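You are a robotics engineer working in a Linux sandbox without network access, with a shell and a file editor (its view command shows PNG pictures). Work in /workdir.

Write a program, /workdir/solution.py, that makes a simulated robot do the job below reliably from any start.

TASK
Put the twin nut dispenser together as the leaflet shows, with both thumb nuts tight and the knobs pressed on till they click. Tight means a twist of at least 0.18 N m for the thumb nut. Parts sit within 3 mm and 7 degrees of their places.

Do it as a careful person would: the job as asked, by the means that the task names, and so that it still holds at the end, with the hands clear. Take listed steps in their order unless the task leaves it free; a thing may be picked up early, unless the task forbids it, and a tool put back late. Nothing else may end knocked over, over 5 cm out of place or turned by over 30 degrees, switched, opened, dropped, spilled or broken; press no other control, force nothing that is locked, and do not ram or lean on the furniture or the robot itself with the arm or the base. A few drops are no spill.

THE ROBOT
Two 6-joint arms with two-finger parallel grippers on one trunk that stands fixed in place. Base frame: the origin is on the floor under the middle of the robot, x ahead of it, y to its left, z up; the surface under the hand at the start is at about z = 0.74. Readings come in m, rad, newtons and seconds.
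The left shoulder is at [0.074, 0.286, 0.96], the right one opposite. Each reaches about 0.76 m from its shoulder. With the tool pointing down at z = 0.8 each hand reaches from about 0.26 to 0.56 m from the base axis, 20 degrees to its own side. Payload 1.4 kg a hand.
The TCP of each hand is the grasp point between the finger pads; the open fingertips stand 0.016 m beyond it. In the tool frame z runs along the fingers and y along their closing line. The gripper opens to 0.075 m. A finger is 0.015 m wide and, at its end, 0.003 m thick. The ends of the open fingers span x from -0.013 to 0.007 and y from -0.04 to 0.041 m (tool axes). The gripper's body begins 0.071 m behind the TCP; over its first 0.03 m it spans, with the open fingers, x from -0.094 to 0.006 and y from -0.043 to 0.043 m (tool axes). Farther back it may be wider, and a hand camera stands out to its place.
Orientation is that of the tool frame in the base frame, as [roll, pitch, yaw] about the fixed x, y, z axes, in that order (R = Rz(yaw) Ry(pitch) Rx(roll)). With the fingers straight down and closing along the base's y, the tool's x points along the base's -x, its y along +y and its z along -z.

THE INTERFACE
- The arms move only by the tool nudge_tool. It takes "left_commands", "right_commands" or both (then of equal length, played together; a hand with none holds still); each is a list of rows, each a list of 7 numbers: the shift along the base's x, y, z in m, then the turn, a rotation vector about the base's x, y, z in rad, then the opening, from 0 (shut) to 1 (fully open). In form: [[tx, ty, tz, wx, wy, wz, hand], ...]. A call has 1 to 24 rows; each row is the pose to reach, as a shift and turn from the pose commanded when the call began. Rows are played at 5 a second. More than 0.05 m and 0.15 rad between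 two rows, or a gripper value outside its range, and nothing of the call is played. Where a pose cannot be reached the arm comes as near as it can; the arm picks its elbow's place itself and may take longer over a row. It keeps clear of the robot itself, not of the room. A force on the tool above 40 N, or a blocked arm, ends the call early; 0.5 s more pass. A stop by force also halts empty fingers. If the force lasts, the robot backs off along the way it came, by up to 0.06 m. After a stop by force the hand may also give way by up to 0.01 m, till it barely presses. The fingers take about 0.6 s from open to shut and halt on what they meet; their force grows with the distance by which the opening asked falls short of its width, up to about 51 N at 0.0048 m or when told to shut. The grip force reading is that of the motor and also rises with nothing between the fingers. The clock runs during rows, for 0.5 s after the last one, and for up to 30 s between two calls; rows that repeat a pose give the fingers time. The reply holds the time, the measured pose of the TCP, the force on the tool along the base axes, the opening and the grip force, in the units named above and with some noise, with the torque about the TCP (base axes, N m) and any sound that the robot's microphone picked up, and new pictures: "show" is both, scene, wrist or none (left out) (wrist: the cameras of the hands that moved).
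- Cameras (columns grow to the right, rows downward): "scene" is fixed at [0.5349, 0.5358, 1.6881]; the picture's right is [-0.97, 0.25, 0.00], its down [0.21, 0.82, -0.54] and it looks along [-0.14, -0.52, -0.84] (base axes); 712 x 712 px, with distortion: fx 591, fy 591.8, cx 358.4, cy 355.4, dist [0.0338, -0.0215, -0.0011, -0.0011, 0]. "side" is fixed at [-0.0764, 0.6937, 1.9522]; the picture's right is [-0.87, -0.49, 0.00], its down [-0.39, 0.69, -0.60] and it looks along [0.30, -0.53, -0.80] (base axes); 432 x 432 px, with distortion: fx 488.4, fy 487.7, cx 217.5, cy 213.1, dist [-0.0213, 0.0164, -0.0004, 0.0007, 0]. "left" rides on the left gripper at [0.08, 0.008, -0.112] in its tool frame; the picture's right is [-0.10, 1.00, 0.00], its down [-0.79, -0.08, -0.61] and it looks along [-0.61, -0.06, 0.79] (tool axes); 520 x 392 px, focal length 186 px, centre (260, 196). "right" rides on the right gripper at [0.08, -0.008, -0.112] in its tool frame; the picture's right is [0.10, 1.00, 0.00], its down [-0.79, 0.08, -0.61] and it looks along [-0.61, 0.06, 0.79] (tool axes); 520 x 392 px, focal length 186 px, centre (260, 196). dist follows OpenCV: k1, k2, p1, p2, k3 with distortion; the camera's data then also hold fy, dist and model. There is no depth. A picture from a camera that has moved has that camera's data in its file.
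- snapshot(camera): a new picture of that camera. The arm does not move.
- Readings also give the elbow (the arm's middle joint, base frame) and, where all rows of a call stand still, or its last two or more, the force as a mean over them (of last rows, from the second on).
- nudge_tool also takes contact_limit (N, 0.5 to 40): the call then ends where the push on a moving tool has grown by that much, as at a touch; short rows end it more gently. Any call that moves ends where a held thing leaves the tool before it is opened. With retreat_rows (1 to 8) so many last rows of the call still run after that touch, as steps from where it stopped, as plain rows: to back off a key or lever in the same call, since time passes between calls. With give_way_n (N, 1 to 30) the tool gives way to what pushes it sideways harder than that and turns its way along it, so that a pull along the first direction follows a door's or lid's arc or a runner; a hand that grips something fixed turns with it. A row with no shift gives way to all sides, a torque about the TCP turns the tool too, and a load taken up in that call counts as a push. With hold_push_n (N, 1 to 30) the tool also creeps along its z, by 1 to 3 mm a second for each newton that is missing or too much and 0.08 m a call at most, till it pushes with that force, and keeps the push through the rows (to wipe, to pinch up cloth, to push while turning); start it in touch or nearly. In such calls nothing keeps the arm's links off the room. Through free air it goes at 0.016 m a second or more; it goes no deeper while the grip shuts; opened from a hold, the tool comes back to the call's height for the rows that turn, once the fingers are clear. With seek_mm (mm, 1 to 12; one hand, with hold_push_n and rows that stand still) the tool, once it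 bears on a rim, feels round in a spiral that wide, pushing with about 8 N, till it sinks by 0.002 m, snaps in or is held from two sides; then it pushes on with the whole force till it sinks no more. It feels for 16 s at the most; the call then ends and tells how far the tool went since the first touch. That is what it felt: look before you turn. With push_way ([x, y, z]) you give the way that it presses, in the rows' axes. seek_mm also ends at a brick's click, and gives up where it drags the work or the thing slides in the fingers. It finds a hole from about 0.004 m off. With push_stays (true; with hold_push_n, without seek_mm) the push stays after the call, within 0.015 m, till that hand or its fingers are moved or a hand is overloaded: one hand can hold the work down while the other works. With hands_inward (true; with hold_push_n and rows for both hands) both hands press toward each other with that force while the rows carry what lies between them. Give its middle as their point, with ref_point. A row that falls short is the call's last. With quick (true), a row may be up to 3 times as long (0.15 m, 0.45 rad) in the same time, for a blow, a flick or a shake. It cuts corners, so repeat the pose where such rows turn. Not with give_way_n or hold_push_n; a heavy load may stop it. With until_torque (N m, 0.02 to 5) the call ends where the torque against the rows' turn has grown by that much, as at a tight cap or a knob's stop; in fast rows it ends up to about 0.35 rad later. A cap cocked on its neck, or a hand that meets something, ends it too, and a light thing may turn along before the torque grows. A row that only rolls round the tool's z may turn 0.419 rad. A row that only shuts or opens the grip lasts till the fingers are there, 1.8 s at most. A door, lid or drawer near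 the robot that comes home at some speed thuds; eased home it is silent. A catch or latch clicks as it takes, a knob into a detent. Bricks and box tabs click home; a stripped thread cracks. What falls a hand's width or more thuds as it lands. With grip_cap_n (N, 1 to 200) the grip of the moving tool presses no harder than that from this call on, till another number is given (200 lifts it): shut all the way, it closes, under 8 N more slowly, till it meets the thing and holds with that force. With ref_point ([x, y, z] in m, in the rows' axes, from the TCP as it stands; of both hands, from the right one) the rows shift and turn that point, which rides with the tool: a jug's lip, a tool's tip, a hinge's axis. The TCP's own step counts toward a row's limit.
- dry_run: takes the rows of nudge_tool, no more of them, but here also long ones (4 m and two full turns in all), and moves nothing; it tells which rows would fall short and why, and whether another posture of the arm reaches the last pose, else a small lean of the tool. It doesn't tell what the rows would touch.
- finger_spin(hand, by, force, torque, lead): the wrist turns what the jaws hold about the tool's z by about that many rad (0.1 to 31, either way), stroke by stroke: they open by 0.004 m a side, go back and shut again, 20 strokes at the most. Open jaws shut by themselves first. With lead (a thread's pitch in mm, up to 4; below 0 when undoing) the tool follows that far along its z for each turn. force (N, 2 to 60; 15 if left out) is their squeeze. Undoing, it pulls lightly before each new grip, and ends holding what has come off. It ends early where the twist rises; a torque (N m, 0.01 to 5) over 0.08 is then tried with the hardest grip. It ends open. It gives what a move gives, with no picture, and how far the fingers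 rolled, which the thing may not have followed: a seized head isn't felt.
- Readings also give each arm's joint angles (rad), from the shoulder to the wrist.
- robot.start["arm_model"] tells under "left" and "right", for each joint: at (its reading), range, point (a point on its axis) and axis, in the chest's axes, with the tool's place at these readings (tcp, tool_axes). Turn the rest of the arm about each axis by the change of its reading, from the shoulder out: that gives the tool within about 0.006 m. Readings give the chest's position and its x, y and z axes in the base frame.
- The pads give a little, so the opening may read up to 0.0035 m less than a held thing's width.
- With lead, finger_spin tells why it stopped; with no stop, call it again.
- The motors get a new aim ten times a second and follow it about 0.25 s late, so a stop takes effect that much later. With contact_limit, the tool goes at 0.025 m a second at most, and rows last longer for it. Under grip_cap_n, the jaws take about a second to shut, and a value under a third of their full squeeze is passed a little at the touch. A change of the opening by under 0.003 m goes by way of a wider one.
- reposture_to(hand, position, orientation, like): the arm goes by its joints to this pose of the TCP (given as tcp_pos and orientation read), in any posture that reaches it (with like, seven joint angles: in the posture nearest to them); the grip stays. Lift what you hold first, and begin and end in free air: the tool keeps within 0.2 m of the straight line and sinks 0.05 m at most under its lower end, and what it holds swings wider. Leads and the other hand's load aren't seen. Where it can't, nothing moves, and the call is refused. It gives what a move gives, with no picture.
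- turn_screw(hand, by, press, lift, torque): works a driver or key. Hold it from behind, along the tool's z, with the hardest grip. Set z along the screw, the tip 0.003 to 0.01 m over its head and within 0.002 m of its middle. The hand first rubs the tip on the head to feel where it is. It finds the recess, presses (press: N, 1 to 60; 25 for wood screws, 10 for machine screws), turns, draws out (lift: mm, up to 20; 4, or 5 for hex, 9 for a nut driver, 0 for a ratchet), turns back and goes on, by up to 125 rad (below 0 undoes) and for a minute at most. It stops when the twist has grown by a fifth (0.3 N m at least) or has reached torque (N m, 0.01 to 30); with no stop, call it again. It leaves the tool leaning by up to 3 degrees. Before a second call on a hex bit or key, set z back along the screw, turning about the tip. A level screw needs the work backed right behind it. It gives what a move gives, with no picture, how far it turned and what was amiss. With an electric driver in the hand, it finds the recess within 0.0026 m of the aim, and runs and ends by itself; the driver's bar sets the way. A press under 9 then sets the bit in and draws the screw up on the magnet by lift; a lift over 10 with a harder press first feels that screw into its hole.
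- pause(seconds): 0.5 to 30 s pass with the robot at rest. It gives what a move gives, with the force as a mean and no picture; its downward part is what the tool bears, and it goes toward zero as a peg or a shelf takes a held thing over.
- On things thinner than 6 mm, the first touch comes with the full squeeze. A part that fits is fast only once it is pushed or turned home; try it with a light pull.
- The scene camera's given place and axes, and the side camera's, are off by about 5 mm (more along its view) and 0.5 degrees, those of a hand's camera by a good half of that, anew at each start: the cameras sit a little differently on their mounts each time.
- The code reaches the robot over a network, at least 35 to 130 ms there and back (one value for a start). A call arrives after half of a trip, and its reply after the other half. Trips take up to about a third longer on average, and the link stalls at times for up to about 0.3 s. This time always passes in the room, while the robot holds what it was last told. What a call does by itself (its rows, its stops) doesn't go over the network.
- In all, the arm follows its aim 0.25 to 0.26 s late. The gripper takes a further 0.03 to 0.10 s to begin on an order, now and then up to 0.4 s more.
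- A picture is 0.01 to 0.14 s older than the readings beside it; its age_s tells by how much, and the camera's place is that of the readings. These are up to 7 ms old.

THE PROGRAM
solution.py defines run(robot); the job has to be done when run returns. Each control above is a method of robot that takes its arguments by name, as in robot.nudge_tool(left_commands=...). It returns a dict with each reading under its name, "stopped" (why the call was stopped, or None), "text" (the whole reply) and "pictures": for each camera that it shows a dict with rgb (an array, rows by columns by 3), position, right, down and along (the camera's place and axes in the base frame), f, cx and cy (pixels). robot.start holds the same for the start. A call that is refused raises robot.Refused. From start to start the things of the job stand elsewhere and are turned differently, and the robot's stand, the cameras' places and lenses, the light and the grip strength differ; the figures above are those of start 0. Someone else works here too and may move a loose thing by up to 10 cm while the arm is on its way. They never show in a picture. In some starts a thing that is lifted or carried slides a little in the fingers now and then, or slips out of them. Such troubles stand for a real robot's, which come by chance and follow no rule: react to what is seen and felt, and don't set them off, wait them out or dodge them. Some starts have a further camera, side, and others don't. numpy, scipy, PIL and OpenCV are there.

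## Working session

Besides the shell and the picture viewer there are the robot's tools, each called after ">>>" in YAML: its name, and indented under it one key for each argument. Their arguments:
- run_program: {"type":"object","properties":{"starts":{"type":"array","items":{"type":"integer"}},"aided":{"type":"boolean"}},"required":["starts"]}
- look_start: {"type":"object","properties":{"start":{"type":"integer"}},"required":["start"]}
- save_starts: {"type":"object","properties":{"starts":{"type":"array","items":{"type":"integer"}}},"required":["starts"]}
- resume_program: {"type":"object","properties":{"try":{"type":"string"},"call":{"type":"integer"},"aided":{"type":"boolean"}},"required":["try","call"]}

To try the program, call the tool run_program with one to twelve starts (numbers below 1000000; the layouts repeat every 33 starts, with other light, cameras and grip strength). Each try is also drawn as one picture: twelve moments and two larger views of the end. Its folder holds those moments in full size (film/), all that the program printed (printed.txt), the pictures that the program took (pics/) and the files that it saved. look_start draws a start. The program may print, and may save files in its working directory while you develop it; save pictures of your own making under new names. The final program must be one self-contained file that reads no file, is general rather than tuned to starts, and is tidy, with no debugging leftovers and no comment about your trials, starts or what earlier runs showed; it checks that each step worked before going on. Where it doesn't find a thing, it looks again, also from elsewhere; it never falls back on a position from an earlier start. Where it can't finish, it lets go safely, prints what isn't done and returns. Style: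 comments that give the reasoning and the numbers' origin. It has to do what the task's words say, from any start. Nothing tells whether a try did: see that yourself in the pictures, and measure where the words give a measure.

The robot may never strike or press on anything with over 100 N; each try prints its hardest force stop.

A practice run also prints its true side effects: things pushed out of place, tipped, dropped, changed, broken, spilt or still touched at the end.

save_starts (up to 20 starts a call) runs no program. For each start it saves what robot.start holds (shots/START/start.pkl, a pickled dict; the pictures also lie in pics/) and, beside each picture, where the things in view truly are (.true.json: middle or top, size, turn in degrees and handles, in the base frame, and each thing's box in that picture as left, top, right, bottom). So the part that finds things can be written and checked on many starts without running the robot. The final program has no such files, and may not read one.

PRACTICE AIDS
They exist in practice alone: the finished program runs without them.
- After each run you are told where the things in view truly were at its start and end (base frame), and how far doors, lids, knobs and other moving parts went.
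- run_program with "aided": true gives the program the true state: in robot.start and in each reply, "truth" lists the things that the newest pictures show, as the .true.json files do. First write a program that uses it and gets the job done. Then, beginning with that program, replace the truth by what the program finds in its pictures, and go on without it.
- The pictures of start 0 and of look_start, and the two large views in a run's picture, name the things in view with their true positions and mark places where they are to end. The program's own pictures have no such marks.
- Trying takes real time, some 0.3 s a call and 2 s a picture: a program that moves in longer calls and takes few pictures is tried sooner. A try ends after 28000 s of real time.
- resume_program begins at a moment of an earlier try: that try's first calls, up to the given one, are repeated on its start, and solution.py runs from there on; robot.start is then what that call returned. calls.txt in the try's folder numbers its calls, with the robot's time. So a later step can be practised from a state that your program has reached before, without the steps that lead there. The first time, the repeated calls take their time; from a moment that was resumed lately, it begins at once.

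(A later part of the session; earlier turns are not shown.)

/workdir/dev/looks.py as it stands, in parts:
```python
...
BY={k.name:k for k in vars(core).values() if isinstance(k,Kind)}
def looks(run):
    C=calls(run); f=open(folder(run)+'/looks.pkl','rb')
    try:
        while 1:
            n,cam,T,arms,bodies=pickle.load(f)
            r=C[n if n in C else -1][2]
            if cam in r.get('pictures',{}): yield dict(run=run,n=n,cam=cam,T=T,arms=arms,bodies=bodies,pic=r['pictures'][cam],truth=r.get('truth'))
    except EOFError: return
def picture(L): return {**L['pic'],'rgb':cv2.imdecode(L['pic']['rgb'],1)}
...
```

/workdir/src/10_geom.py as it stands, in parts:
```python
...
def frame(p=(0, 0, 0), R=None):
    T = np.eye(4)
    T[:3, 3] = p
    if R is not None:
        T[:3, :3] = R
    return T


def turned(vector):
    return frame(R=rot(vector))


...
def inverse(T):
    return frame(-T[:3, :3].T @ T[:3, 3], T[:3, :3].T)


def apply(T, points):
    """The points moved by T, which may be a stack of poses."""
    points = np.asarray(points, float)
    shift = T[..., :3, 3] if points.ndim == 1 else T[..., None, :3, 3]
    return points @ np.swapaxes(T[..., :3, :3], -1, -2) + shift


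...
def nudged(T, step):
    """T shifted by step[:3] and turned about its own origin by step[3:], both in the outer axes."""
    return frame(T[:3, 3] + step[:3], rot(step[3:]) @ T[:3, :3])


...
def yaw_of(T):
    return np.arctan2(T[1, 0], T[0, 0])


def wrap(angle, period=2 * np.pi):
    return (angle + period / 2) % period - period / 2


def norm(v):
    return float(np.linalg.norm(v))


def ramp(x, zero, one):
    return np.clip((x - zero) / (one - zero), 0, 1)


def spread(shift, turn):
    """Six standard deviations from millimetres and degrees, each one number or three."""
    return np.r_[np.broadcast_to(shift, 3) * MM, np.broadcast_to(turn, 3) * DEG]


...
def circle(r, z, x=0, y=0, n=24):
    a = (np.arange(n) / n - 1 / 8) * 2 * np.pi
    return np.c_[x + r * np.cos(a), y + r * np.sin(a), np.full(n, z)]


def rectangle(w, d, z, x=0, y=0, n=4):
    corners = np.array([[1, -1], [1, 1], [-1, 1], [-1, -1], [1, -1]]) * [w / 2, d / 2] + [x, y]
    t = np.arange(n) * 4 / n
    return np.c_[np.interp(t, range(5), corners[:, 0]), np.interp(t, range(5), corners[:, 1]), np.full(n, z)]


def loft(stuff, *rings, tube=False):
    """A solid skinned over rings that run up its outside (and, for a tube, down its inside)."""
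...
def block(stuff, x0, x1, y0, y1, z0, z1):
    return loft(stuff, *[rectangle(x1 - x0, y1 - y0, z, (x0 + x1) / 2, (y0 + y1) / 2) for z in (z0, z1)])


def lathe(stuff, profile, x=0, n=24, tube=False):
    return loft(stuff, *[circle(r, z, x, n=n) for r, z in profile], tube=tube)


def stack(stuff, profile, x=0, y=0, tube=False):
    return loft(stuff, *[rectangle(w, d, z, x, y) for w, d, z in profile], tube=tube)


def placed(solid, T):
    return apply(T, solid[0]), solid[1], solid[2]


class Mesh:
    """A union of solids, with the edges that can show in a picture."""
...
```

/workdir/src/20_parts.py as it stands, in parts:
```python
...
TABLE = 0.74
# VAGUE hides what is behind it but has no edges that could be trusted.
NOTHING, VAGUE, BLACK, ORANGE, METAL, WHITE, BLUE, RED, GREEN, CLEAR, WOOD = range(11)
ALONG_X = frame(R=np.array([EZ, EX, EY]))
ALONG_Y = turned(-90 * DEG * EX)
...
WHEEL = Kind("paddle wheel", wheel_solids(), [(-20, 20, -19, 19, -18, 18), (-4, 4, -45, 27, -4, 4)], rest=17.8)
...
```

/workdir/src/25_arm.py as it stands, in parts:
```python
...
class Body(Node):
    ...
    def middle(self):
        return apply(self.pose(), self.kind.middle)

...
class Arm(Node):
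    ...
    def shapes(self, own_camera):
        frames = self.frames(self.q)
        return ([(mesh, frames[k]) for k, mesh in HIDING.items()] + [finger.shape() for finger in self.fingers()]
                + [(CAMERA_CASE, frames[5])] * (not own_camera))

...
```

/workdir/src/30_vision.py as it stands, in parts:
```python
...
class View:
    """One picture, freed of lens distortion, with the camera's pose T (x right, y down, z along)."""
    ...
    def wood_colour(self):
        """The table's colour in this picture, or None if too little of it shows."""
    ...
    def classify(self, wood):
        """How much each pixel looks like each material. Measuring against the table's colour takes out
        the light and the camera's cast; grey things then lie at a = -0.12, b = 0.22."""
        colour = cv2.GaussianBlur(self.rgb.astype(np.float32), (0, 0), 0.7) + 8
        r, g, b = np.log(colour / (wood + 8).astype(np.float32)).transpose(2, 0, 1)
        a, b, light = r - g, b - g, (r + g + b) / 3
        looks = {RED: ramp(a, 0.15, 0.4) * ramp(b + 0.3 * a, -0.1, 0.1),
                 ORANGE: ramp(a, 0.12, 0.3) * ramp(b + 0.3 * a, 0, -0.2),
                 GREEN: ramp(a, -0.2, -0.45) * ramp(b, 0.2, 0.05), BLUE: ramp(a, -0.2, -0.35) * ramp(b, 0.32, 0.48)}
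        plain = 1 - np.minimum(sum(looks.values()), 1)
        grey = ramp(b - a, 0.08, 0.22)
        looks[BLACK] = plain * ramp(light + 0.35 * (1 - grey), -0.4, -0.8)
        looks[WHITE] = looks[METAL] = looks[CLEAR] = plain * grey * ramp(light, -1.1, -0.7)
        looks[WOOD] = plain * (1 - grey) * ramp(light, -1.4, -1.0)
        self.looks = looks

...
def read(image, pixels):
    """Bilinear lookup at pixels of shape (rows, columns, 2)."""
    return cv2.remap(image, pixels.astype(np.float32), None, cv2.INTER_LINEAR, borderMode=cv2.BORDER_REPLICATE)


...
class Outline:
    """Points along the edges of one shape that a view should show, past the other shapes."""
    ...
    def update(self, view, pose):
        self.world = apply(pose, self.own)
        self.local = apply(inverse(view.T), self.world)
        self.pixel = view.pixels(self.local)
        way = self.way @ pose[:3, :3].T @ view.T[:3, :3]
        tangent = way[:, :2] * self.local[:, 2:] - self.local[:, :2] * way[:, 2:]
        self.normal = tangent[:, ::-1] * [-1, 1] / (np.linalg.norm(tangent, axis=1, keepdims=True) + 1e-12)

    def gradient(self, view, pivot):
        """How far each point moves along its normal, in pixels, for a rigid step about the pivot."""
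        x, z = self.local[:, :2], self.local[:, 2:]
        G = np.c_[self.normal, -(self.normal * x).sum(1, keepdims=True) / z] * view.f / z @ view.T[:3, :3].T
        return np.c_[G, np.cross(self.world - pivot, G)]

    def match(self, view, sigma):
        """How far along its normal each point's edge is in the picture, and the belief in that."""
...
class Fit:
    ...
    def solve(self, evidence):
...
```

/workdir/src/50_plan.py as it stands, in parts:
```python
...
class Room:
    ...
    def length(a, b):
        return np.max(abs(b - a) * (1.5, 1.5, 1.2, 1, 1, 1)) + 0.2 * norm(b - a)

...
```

View /workdir/v/b.png

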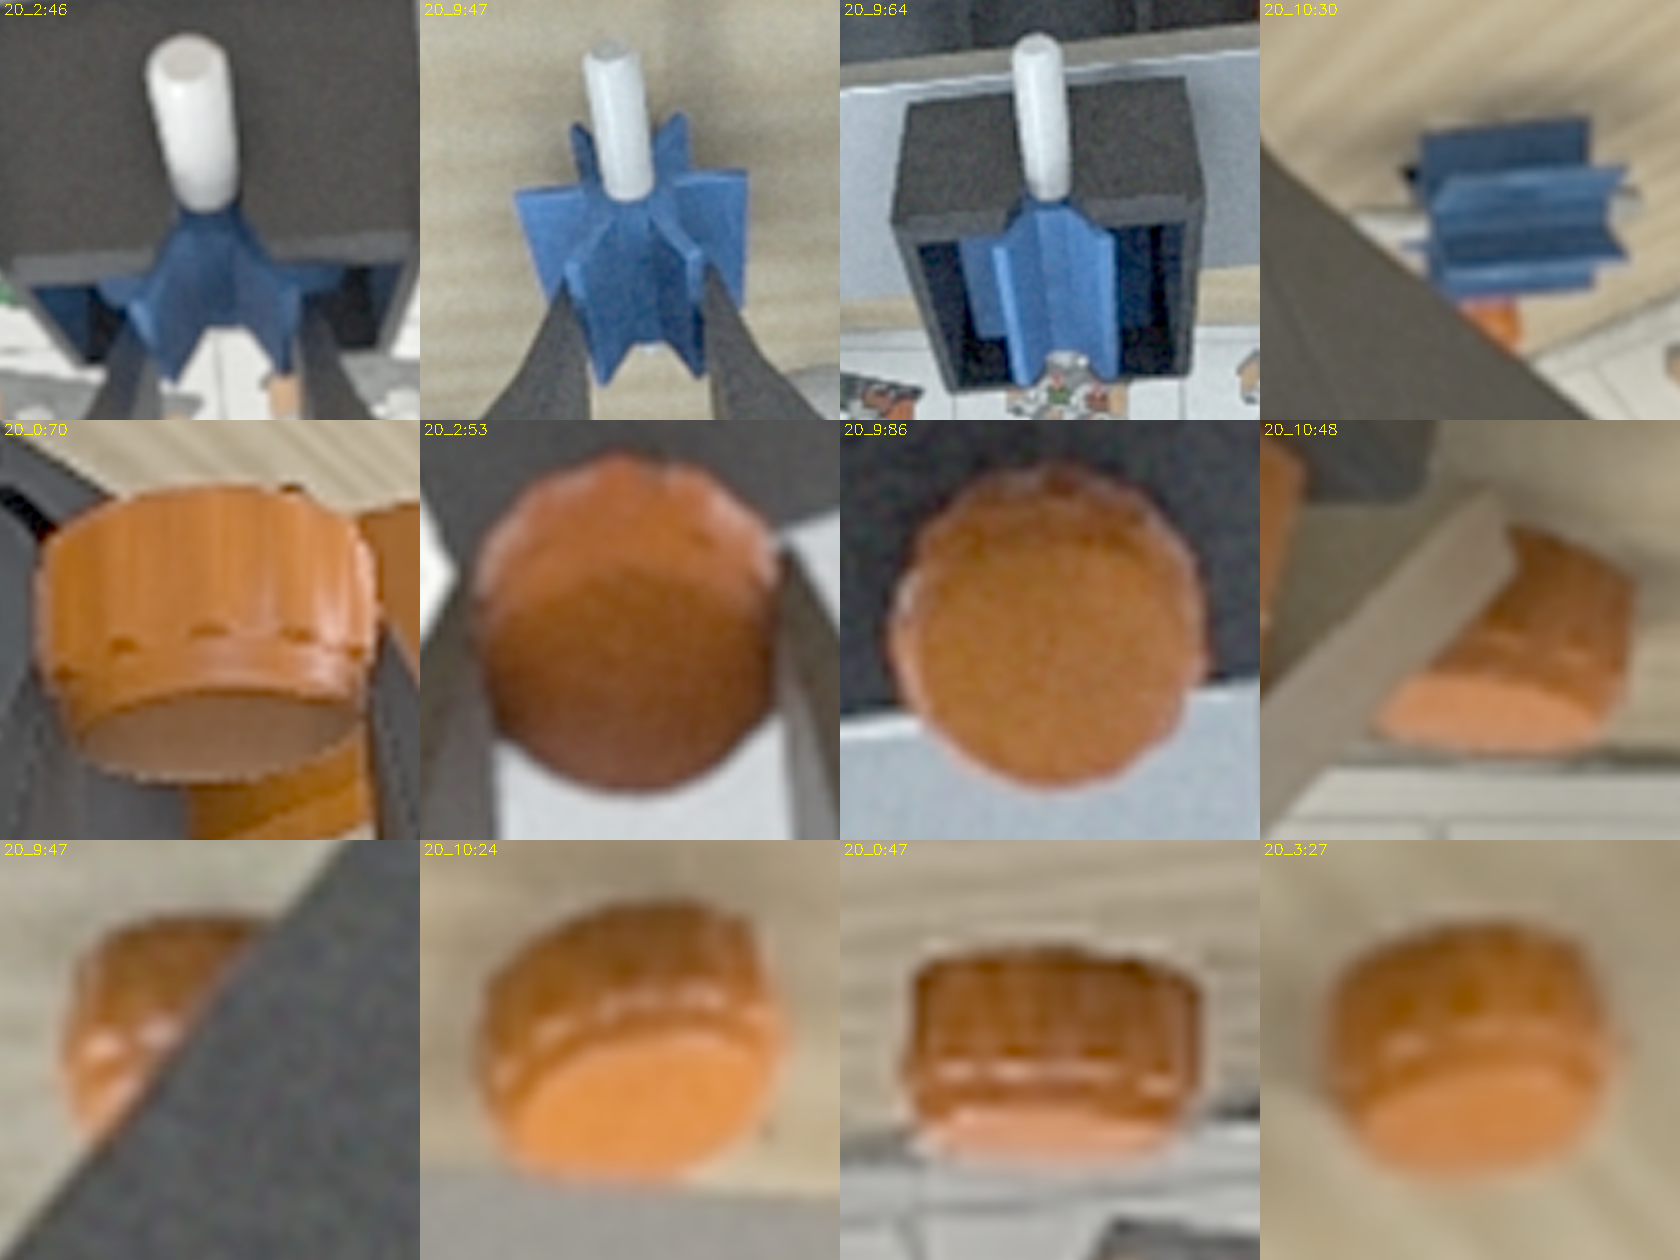

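View /workdir/v/a.png

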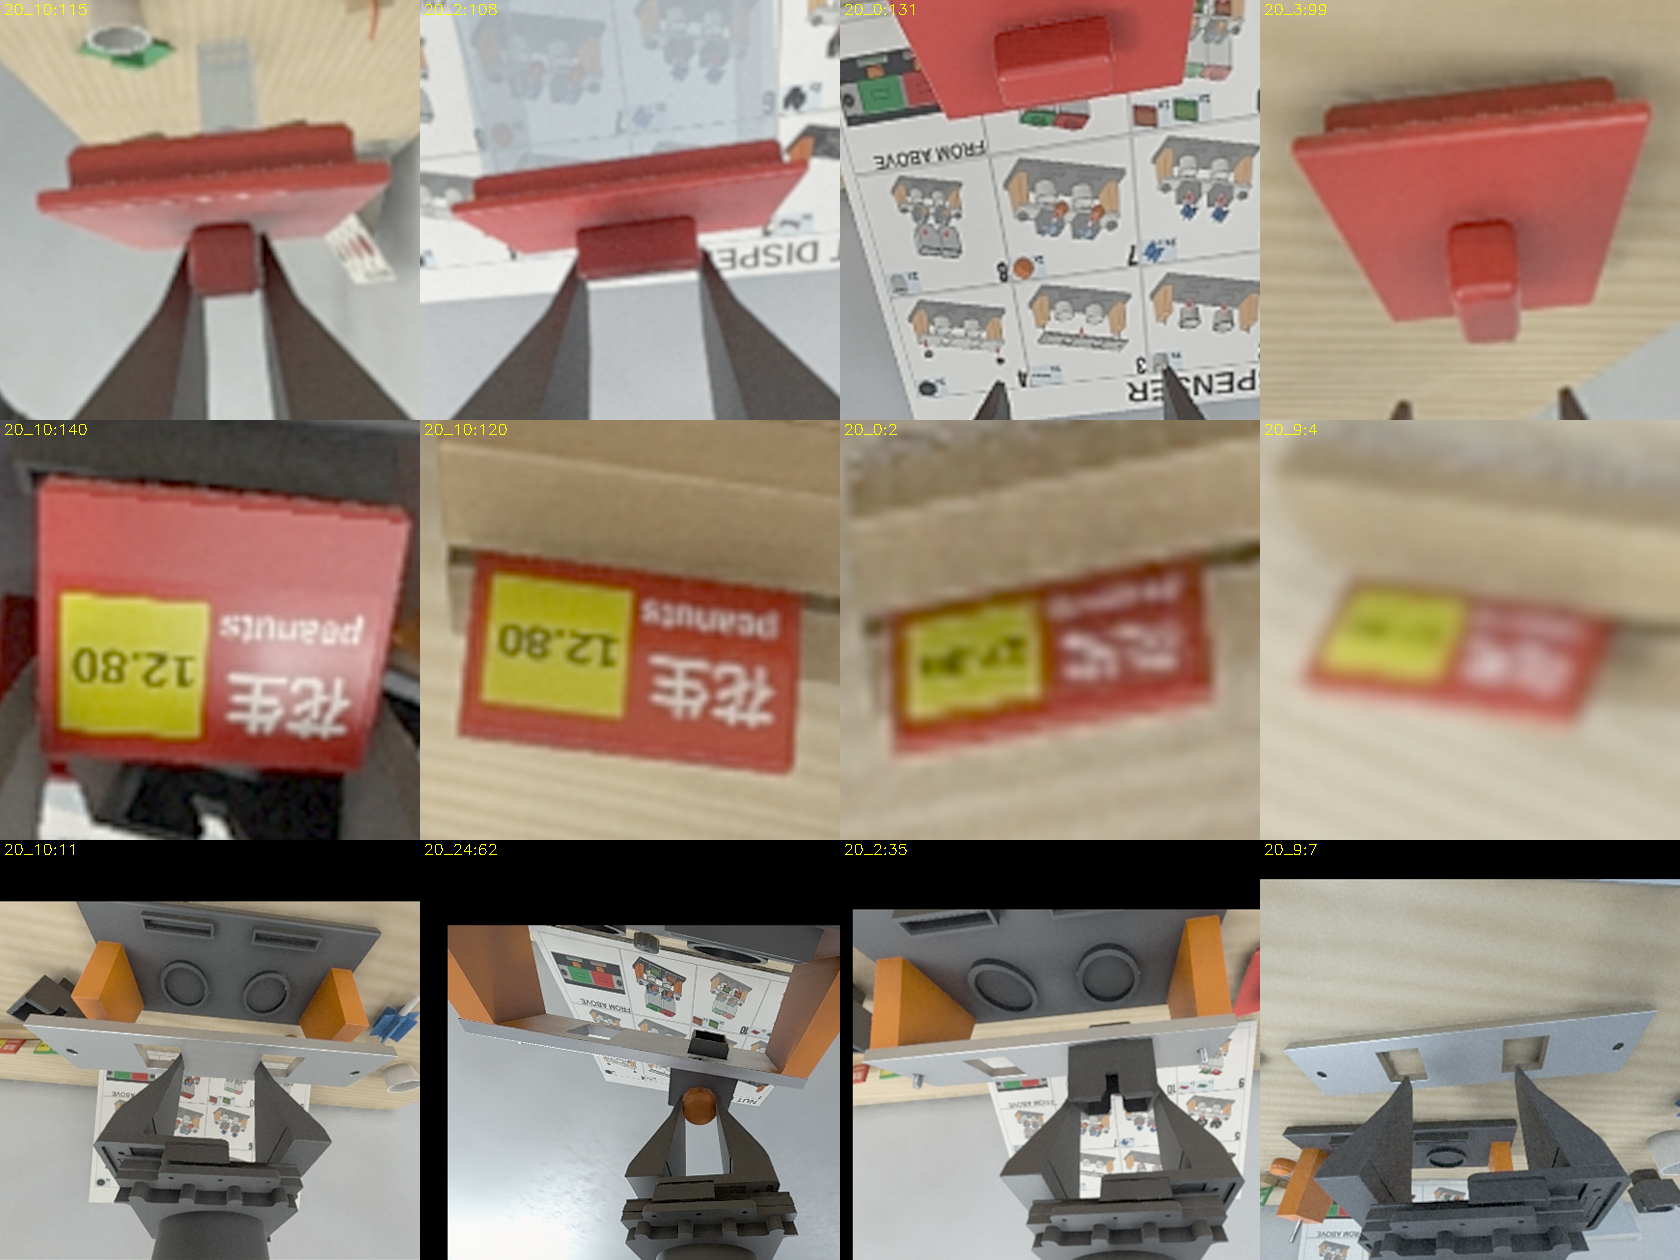

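```bash
cd /workdir; python - <<'E'
s=open('src/20_parts.py').read()
s=s.replace("GREEN, CLEAR, WOOD = range(11)","GREEN, CLEAR, WOOD, YELLOW = range(12)")
open('src/20_parts.py','w').write(s)
s=open('src/30_vision.py').read()
s=s.replace("""BLUE: ramp(a, -0.2, -0.35) * ramp(b, 0.32, 0.48)}""","""BLUE: ramp(a, -0.2, -0.35) * ramp(b, 0.32, 0.48),
                 YELLOW: ramp(abs(a + 0.03), 0.25, 0.12) * ramp(b, -0.2, -0.45)}""")
open('src/30_vision.py','w').write(s)
E
cd dev; cat > refit.py <<'E'
from looks import *
from types import SimpleNamespace as NS
P0=dict(stand=dict(w=270,y0=-68,y1=45,z0=4,c=1.5,pw=22,pd0=72,pd1=52,px=118,pz=88,ro=27.5,ri=23.7,rz=23,sw=60,sd=11,sz=26,swi=57,sdi=6.6,sy=-57,deck=16),
 plate=dict(l=262,d=54,h=10,sq=33.6,r=3.8),
 cup=dict(r0=22,r1=27.1,h=42,ri=25),
 nut=dict(rb=8,zb=4,r=12.5,ze=15.7,h=16,rh=3),
 housing=dict(s=30,sc=1.2,zs=23,w=58,d=48,h=63,zc=61,c=1.4,t=4,n=4.5,nz=45.6,n1=7.8,nz1=57),
 wheel=dict(r=4,y0=-45,y1=27,c=.8,l=18.5,R=20,t=1.1,hub=6),
 knob=dict(r=14.4,z1=14,rc=13.4,z2=17,rt=12.6,h=18),
 hopper=dict(w0=65,d0=55.3,z0=7.5,w=85.6,d=55.3,z1=38.6,zr=104,wr=86,dr=55.7,h=108,t=2.5),
 lid=dict(pw=76,pd=46,pc=1,z0=8,w=88,d=57,z1=11.5,hw=36,hd=14,h=28,hc=.8),
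 ticket=dict(w=54,t=4,h=42,x0=2.5,x1=25,z0=18,z1=39))
def stand(p):
    yield stack(BLACK,[(p.w,p.y1-p.y0,p.z0),(p.w,p.y1-p.y0,p.deck-p.c),(p.w-2*p.c,p.y1-p.y0-2*p.c,p.deck)],0,(p.y0+p.y1)/2)
    for s in -1,1:
        yield stack(ORANGE,[(p.pw,p.pd0,p.deck),(p.pw,p.pd1,p.pz)],s*p.px)
        yield lathe(METAL,[(3,p.pz),(3,109),(2,110)],s*118,n=16)
        yield lathe(BLACK,[(p.ro,p.deck),(p.ro,p.rz),(p.ri,p.rz),(p.ri,p.deck)],s*48,tube=True)
        yield stack(BLACK,[(p.sw,p.sd,p.deck),(p.sw,p.sd,p.sz),(p.swi,p.sdi,p.sz),(p.swi,p.sdi,p.deck)],s*48,p.sy,True)
def plate(p):
    for s in -1,1:
        yield loft(METAL,*[rectangle(85,p.d,z,s*42.5) for z in (0,p.h)],*[rectangle(p.sq,p.sq,z,s*48) for z in (p.h,0)],tube=True)
        yield loft(METAL,*[rectangle(p.l/2-85,p.d,z,s*(p.l/2+85)/2,n=16) for z in (0,p.h)],*[circle(p.r,z,s*118,n=16) for z in (p.h,0)],tube=True)
def cup(p): yield lathe(WHITE,[(p.r0,0),(p.r1,p.h),(p.ri,p.h),(20,4)],n=32)
def nut(p):
    yield lathe(BLACK,[(p.r,p.zb),(p.r,p.ze),(p.rh,p.h),(p.rh,p.zb)],tube=True)
    yield lathe(WOOD,[(p.rb,0),(p.rb,p.zb)],n=16)
def housing(p):
    yield stack(BLACK,[(p.s-2*p.sc,p.s-2*p.sc,0),(p.s,p.s,2),(p.s,p.s,p.zs),(p.w,p.d,p.zs),(p.w,p.d,36)])
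    yield block(VAGUE,-25,25,-20,20,36,37)
    X,Y=p.w/2,p.d/2
    wall=[(-X,p.zc),(-X+p.c,p.h),(-p.n1,p.h),(-p.n-.01-(p.n1-p.n)*.67,p.zc),(-p.n-.01,p.nz1),(-p.n,p.nz)]; wall+=[(-x,z) for x,z in wall[::-1]]
    for s in 0,180:
        T=turned(s*DEG*EZ)
        yield placed(loft(BLACK,*[np.array([(x,Y-p.t,36),(x,Y,36),(x,Y,min(z-.01,p.zc)),(x,Y-(p.c if z>p.zc+.1 else 0),z),(x,Y-p.t,z)]) for x,z in wall]),T)
        yield placed(loft(BLACK,rectangle(p.t,p.d-2*p.t,36,X-p.t/2),rectangle(p.t,p.d-2*p.t,p.zc,X-p.t/2),rectangle(p.t-p.c,p.d-2*p.t,p.h,X-p.t/2-p.c/2)),T)
def wheel(p):
    S=[lathe(WHITE,[(p.r-p.c,p.y0),(p.r,p.y0+1.5),(p.r,-p.l)],n=16),lathe(WHITE,[(p.r,p.l),(p.r,p.y1)],n=16),lathe(BLUE,[(p.hub,-p.l),(p.hub,p.l)],n=16)]
    S+=[placed(block(BLUE,-p.R,p.R,-p.t,p.t,-p.l,p.l),turned(k*60*DEG*EZ)) for k in range(3)]
    return [placed(s,ALONG_Y) for s in S]
def knob(p): yield lathe(ORANGE,[(p.r,0),(p.r,p.z1),(p.rc,p.z1+.5),(p.rc,p.z2),(p.rt,p.h)])
def hopper(p):
    yield stack(CLEAR,[(p.w0,p.d0,0),(p.w0,p.d0,p.z0),(p.w,p.d,p.z1),(p.w,p.d,p.zr)])
    yield stack(WHITE,[(p.wr,p.dr,p.zr),(p.wr,p.dr,p.h),(p.wr-2*p.t,p.dr-2*p.t,p.h),(p.wr-2*p.t,p.dr-2*p.t,p.zr)],tube=True)
def lid(p,c): yield stack(c,[(p.pw-2*p.pc,p.pd-2*p.pc,0),(p.pw,p.pd,2),(p.pw,p.pd,p.z0),(p.w,p.d,p.z0),(p.w,p.d,p.z1),(p.hw,p.hd,p.z1),(p.hw,p.hd,p.h-1),(p.hw-2*p.hc,p.hd-2*p.hc,p.h)])
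def ticket(p,c):
    yield block(c,-p.w/2,p.w/2,-p.t/2,p.t/2,0,p.h)
    yield block(YELLOW,p.x0,p.x1,-p.t/2-.05,0,p.z0,p.z1)
F={'stand':('stand',stand),'bridge plate':('plate',plate),'cup':('cup',cup),'thumb nut':('nut',nut),'housing':('housing',housing),'paddle wheel':('wheel',wheel),'knob':('knob',knob),'hopper':('hopper',hopper),
 'red lid':('lid',lambda p:lid(p,RED)),'green lid':('lid',lambda p:lid(p,GREEN)),'red ticket':('ticket',lambda p:ticket(p,RED)),'green ticket':('ticket',lambda p:ticket(p,GREEN))}
KEYS=[(g,k) for g in P0 for k in P0[g]]; IX={k:i for i,k in enumerate(KEYS)}; X0=np.array([P0[g][k] for g,k in KEYS],float)
TIGHT={('stand','w'):.25,('stand','pz'):.3,('stand','deck'):.3,('plate','l'):.25,('plate','d'):.25,('plate','h'):.25,('cup','h'):.25,('nut','h'):.25,('housing','w'):.25,('housing','d'):.25,('housing','h'):.25,('knob','h'):.25,('hopper','h'):.25,('lid','w'):.25,('lid','d'):.25,('lid','h'):.25,('ticket','w'):.25,('ticket','h'):.25,('ticket','t'):.25,('nut','ze'):.3}
SD=np.array([TIGHT.get(k,1.5) for k in KEYS])
def build(x):
    M={}
    for name,(g,f) in F.items():
        d={k:x[IX[g,k]] for k in P0[g]}; m=Mesh(*f(NS(**d)))
        m.D={IX[g,k]:(np.vstack([s[0] for s in f(NS(**{**d,k:d[k]+.001}))])*MM-m.points)/.001 for k in d}; M[name]=m
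    return M
def prepare(L):
    T=L['truth']; T=T['things'] if isinstance(T,dict) else T or []
    B=[]
    for nm,pose,slot,sup in L['bodies']:
        k=BY[nm]; c=[t for t in T if KIND[t['name']] is k and norm(t['centre']-apply(pose,k.middle))<.007]
        l=apply(inverse(L['T']),apply(pose,k.middle))
        if c and l[2]>0: B.append(NS(name=nm,pose=pose.copy(),t=c[0],use=norm(l)<.35+k.radius and sup is not None and sup>.3))
    L['B']=B; return any(b.use for b in B) and L['cam'] in('left','right')
def blockers(L):
    out=[]
    for name,q,width,err in L['arms']:
        a=Arm.__new__(Arm); a.side=1 if name=='right' else -1; a.foot=np.array([.06,-.3*a.side,.96]); a.q,a.width,a.errors,a.parent=q,width,err,None
        out+=[(m,inverse(L['T0'])@T) for m,T in a.shapes(name==L['cam'])]
    return out
def one(L,M,its=(1.5,1.0)):
    v=View(picture(L)); v.T=L['T']; L.setdefault('T0',L['T']); w=v.wood_colour(); v.classify(w if w is not None else np.array([165,153,122]))
    v.blockers=[(m,v.T@T) for m,T in blockers(L)]; B=L['B']; O={}
    for i,b in enumerate(B):
        if not b.use: continue
        m=M[b.name]; o=Outline(v,m,b.pose,[(M[c.name],c.pose) for c in B if c is not b])
        if o.length.sum()<40: continue
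        a,e=m.points[m.edges[:,0]],m.points[m.edges[:,1]]; d=e-a; t=np.clip(((o.own[:,None]-a)*d).sum(2)/(d*d).sum(1),0,1)
        k=np.linalg.norm(a+t[...,None]*d-o.own[:,None],axis=2).argmin(1); t=t[np.arange(len(k)),k][:,None]
        O[i]=o,{p:D[m.edges[k,0]]*(1-t)+D[m.edges[k,1]]*t for p,D in m.D.items()}
    if not O: return None
    n=6+7*len(O); NP=len(KEYS); res=[]
    for sg in its:
        H=np.zeros((n+NP,n+NP)); g=np.zeros(n+NP); H[:6,:6]=np.diag(1/spread(10,2)**2); res=[]
        for s,(i,(o,D)) in enumerate(O.items()):
            b=B[i]; k=BY[b.name]; o.update(v,b.pose); mid=apply(b.pose,k.middle); r,w=o.match(v,sg); s=6+7*s
            J=np.zeros((len(r),n+NP)); G=o.gradient(v,mid); J[:,:6]=-o.gradient(v,v.T[:3,3]); J[:,s:s+6]=G; J[:,s+6]=o.outward
            for p,d in D.items(): J[:,n+p]=(G[:,:3]*(d@b.pose[:3,:3].T)).sum(1)
            w=w*o.length/2/(1+(r/.7)**2)*min(1,300/o.length.sum())*2; H+=J.T@(J*w[:,None]); g+=J.T@(w*r); res.append((b.name,np.sqrt(np.average(r*r,weights=w+1e-9))))
            flat=b.t['tilt']==0 or (k is WHEEL and b.t['tilt']==90); table=flat and abs(mid[2]-k.middle[2]-k.rest-TABLE)<.003
            e=np.r_[b.t['centre']-mid,np.cross(b.pose[:3,2],EZ)[:2]*flat*(k is not WHEEL or table),0]
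            if table: e[2]=TABLE+k.rest+k.middle[2]-mid[2]
            if flat and k.period: e[5]=wrap(b.t['yaw']*DEG-yaw_of(b.pose),np.pi)
            sd=spread((.4,.4,.15 if table else .4),(.1,.1,.4) if table else (.6,.6,.4) if flat and k is not WHEEL else 5)
            H[s:s+6,s:s+6]+=np.diag(1/sd**2); g[s:s+6]+=e/sd**2; H[s+6,s+6]+=1/.25**2
        d=np.linalg.solve(H[:n,:n],g[:n]); v.T=L['T']=nudged(v.T,d[:6])
        for s,i in enumerate(O):
            b=B[i]; m=frame(BY[b.name].middle); b.pose=nudged(b.pose@m,d[6+7*s:12+7*s])@inverse(m)
    K=np.linalg.solve(H[:n,:n],H[:n,n:]).T
    return H[n:,n:]-K@H[:n,n:],g[n:]-K@g[:n],res
if __name__=='__main__':
    Ls=[L for run in sys.argv[2:] for L in looks(run) if prepare(L)]; print(len(Ls))
    x=X0.copy()
    for it in range(int(sys.argv[1])):
        M=build(x); H=np.diag(1/SD**2); g=(X0-x)/SD**2; R={}
        for L in Ls:
            r=one(L,M)
            if r:
                H=H+r[0]*.3; g=g+r[1]*.3
                for nm,e in r[2]: R.setdefault(nm,[]).append(e)
        x=x+np.linalg.solve(H,g)*1.2; print({k:(len(v),round(float(np.mean(v)),2)) for k,v in R.items()},flush=True)
    sd=np.sqrt(np.diag(np.linalg.inv(H)))
    for g_ in P0: print(g_,' '.join('%s=%.1f(%s%.1f)'%(k,x[IX[g_,k]],'' ,sd[IX[g_,k]]) for k in P0[g_]))
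    pickle.dump(x,open('refit.pkl','wb'))
E
time python refit.py 5 20_0 20_2 20_3 20_9 20_24 20_10 13 14
```

```text
381
{'stand': (295, 0.38), 'bridge plate': (210, 0.29), 'housing': (260, 0.43), 'cup': (136, 0.3), 'hopper': (169, 0.42), 'green lid': (9, 0.39), 'red ticket': (26, 0.55), 'paddle wheel': (113, 0.45), 'thumb nut': (62, 0.48), 'green ticket': (14, 0.56), 'red lid': (142, 0.51), 'knob': (101, 0.45)}
{'stand': (295, 0.34), 'bridge plate': (210, 0.27), 'housing': (259, 0.4), 'cup': (135, 0.27), 'hopper': (169, 0.37), 'green lid': (9, 0.32), 'red ticket': (26, 0.41), 'paddle wheel': (114, 0.42), 'thumb nut': (62, 0.39), 'green ticket': (14, 0.43), 'red lid': (142, 0.44), 'knob': (103, 0.42)}
{'stand': (295, 0.34), 'bridge plate': (210, 0.26), 'housing': (260, 0.41), 'cup': (135, 0.26), 'hopper': (169, 0.35), 'green lid': (9, 0.31), 'red ticket': (26, 0.39), 'paddle wheel': (113, 0.41), 'thumb nut': (62, 0.36), 'green ticket': (14, 0.41), 'red lid': (142, 0.43), 'knob': (103, 0.41)}
{'stand': (295, 0.33), 'bridge plate': (210, 0.26), 'housing': (259, 0.41), 'cup': (135, 0.26), 'hopper': (169, 0.34), 'green lid': (9, 0.3), 'red ticket': (26, 0.35), 'paddle wheel': (113, 0.39), 'thumb nut': (62, 0.35), 'green ticket': (14, 0.41), 'red lid': (142, 0.42), 'knob': (103, 0.4)}
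{'stand': (295, 0.33), 'bridge plate': (210, 0.26), 'housing': (260, 0.41), 'cup': (135, 0.26), 'hopper': (169, 0.33), 'green lid': (9, 0.3), 'red ticket': (26, 0.35), 'paddle wheel': (113, 0.38), 'thumb nut': (62, 0.34), 'green ticket': (14, 0.41), 'red lid': (142, 0.41), 'knob': (103, 0.39)}
stand w=269.0(0.1) y0=-67.4(0.0) y1=44.1(0.1) z0=3.5(0.1) c=1.2(0.0) pw=21.9(0.0) pd0=71.7(0.1) pd1=51.8(0.1) px=117.9(0.0) pz=88.0(0.1) ro=27.6(0.0) ri=23.4(0.0) rz=22.8(0.1) sw=60.8(0.1) sd=10.8(0.1) sz=26.1(0.1) swi=57.0(0.2) sdi=6.9(0.1) sy=-57.1(0.0) deck=16.1(0.1)
plate l=262.0(0.1) d=53.8(0.1) h=9.7(0.0) sq=33.2(0.1) r=3.5(0.1)
cup r0=21.3(0.1) r1=26.8(0.0) h=42.1(0.1) ri=24.7(0.0)
nut rb=6.9(0.2) zb=5.4(0.1) r=12.8(0.0) ze=15.4(0.1) h=15.9(0.1) rh=3.2(0.1)
housing s=31.8(0.1) sc=2.4(0.1) zs=23.2(0.1) w=57.7(0.1) d=47.8(0.1) h=63.5(0.1) zc=61.4(0.1) c=1.5(0.0) t=4.0(0.0) n=4.3(0.0) nz=45.9(0.1) n1=7.7(0.1) nz1=57.2(0.1)
wheel r=4.2(0.0) y0=-44.5(0.1) y1=27.2(0.1) c=1.3(0.1) l=18.2(0.1) R=19.8(0.0) t=1.3(0.0) hub=7.8(0.1)
knob r=15.0(0.0) z1=12.1(0.1) rc=13.3(0.0) z2=16.9(0.1) rt=13.1(0.0) h=17.1(0.1)
hopper w0=64.8(0.1) d0=54.0(0.1) z0=7.3(0.4) w=85.5(0.1) d=55.4(0.1) z1=39.4(0.3) zr=103.8(0.1) wr=85.8(0.1) dr=55.4(0.1) h=108.2(0.1) t=0.4(0.1)
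lid pw=78.2(0.2) pd=47.8(0.2) pc=2.1(0.1) z0=8.8(0.1) w=87.3(0.1) d=56.5(0.1) z1=11.7(0.0) hw=34.2(0.1) hd=11.8(0.1) h=27.5(0.1) hc=-0.3(0.1)
ticket w=54.3(0.1) t=3.3(0.2) h=42.0(0.1) x0=1.2(0.1) x1=23.7(0.1) z0=15.5(0.1) z1=37.2(0.1)
real	2m34.037s
user	5m0.884s
sys	0m4.415s
```

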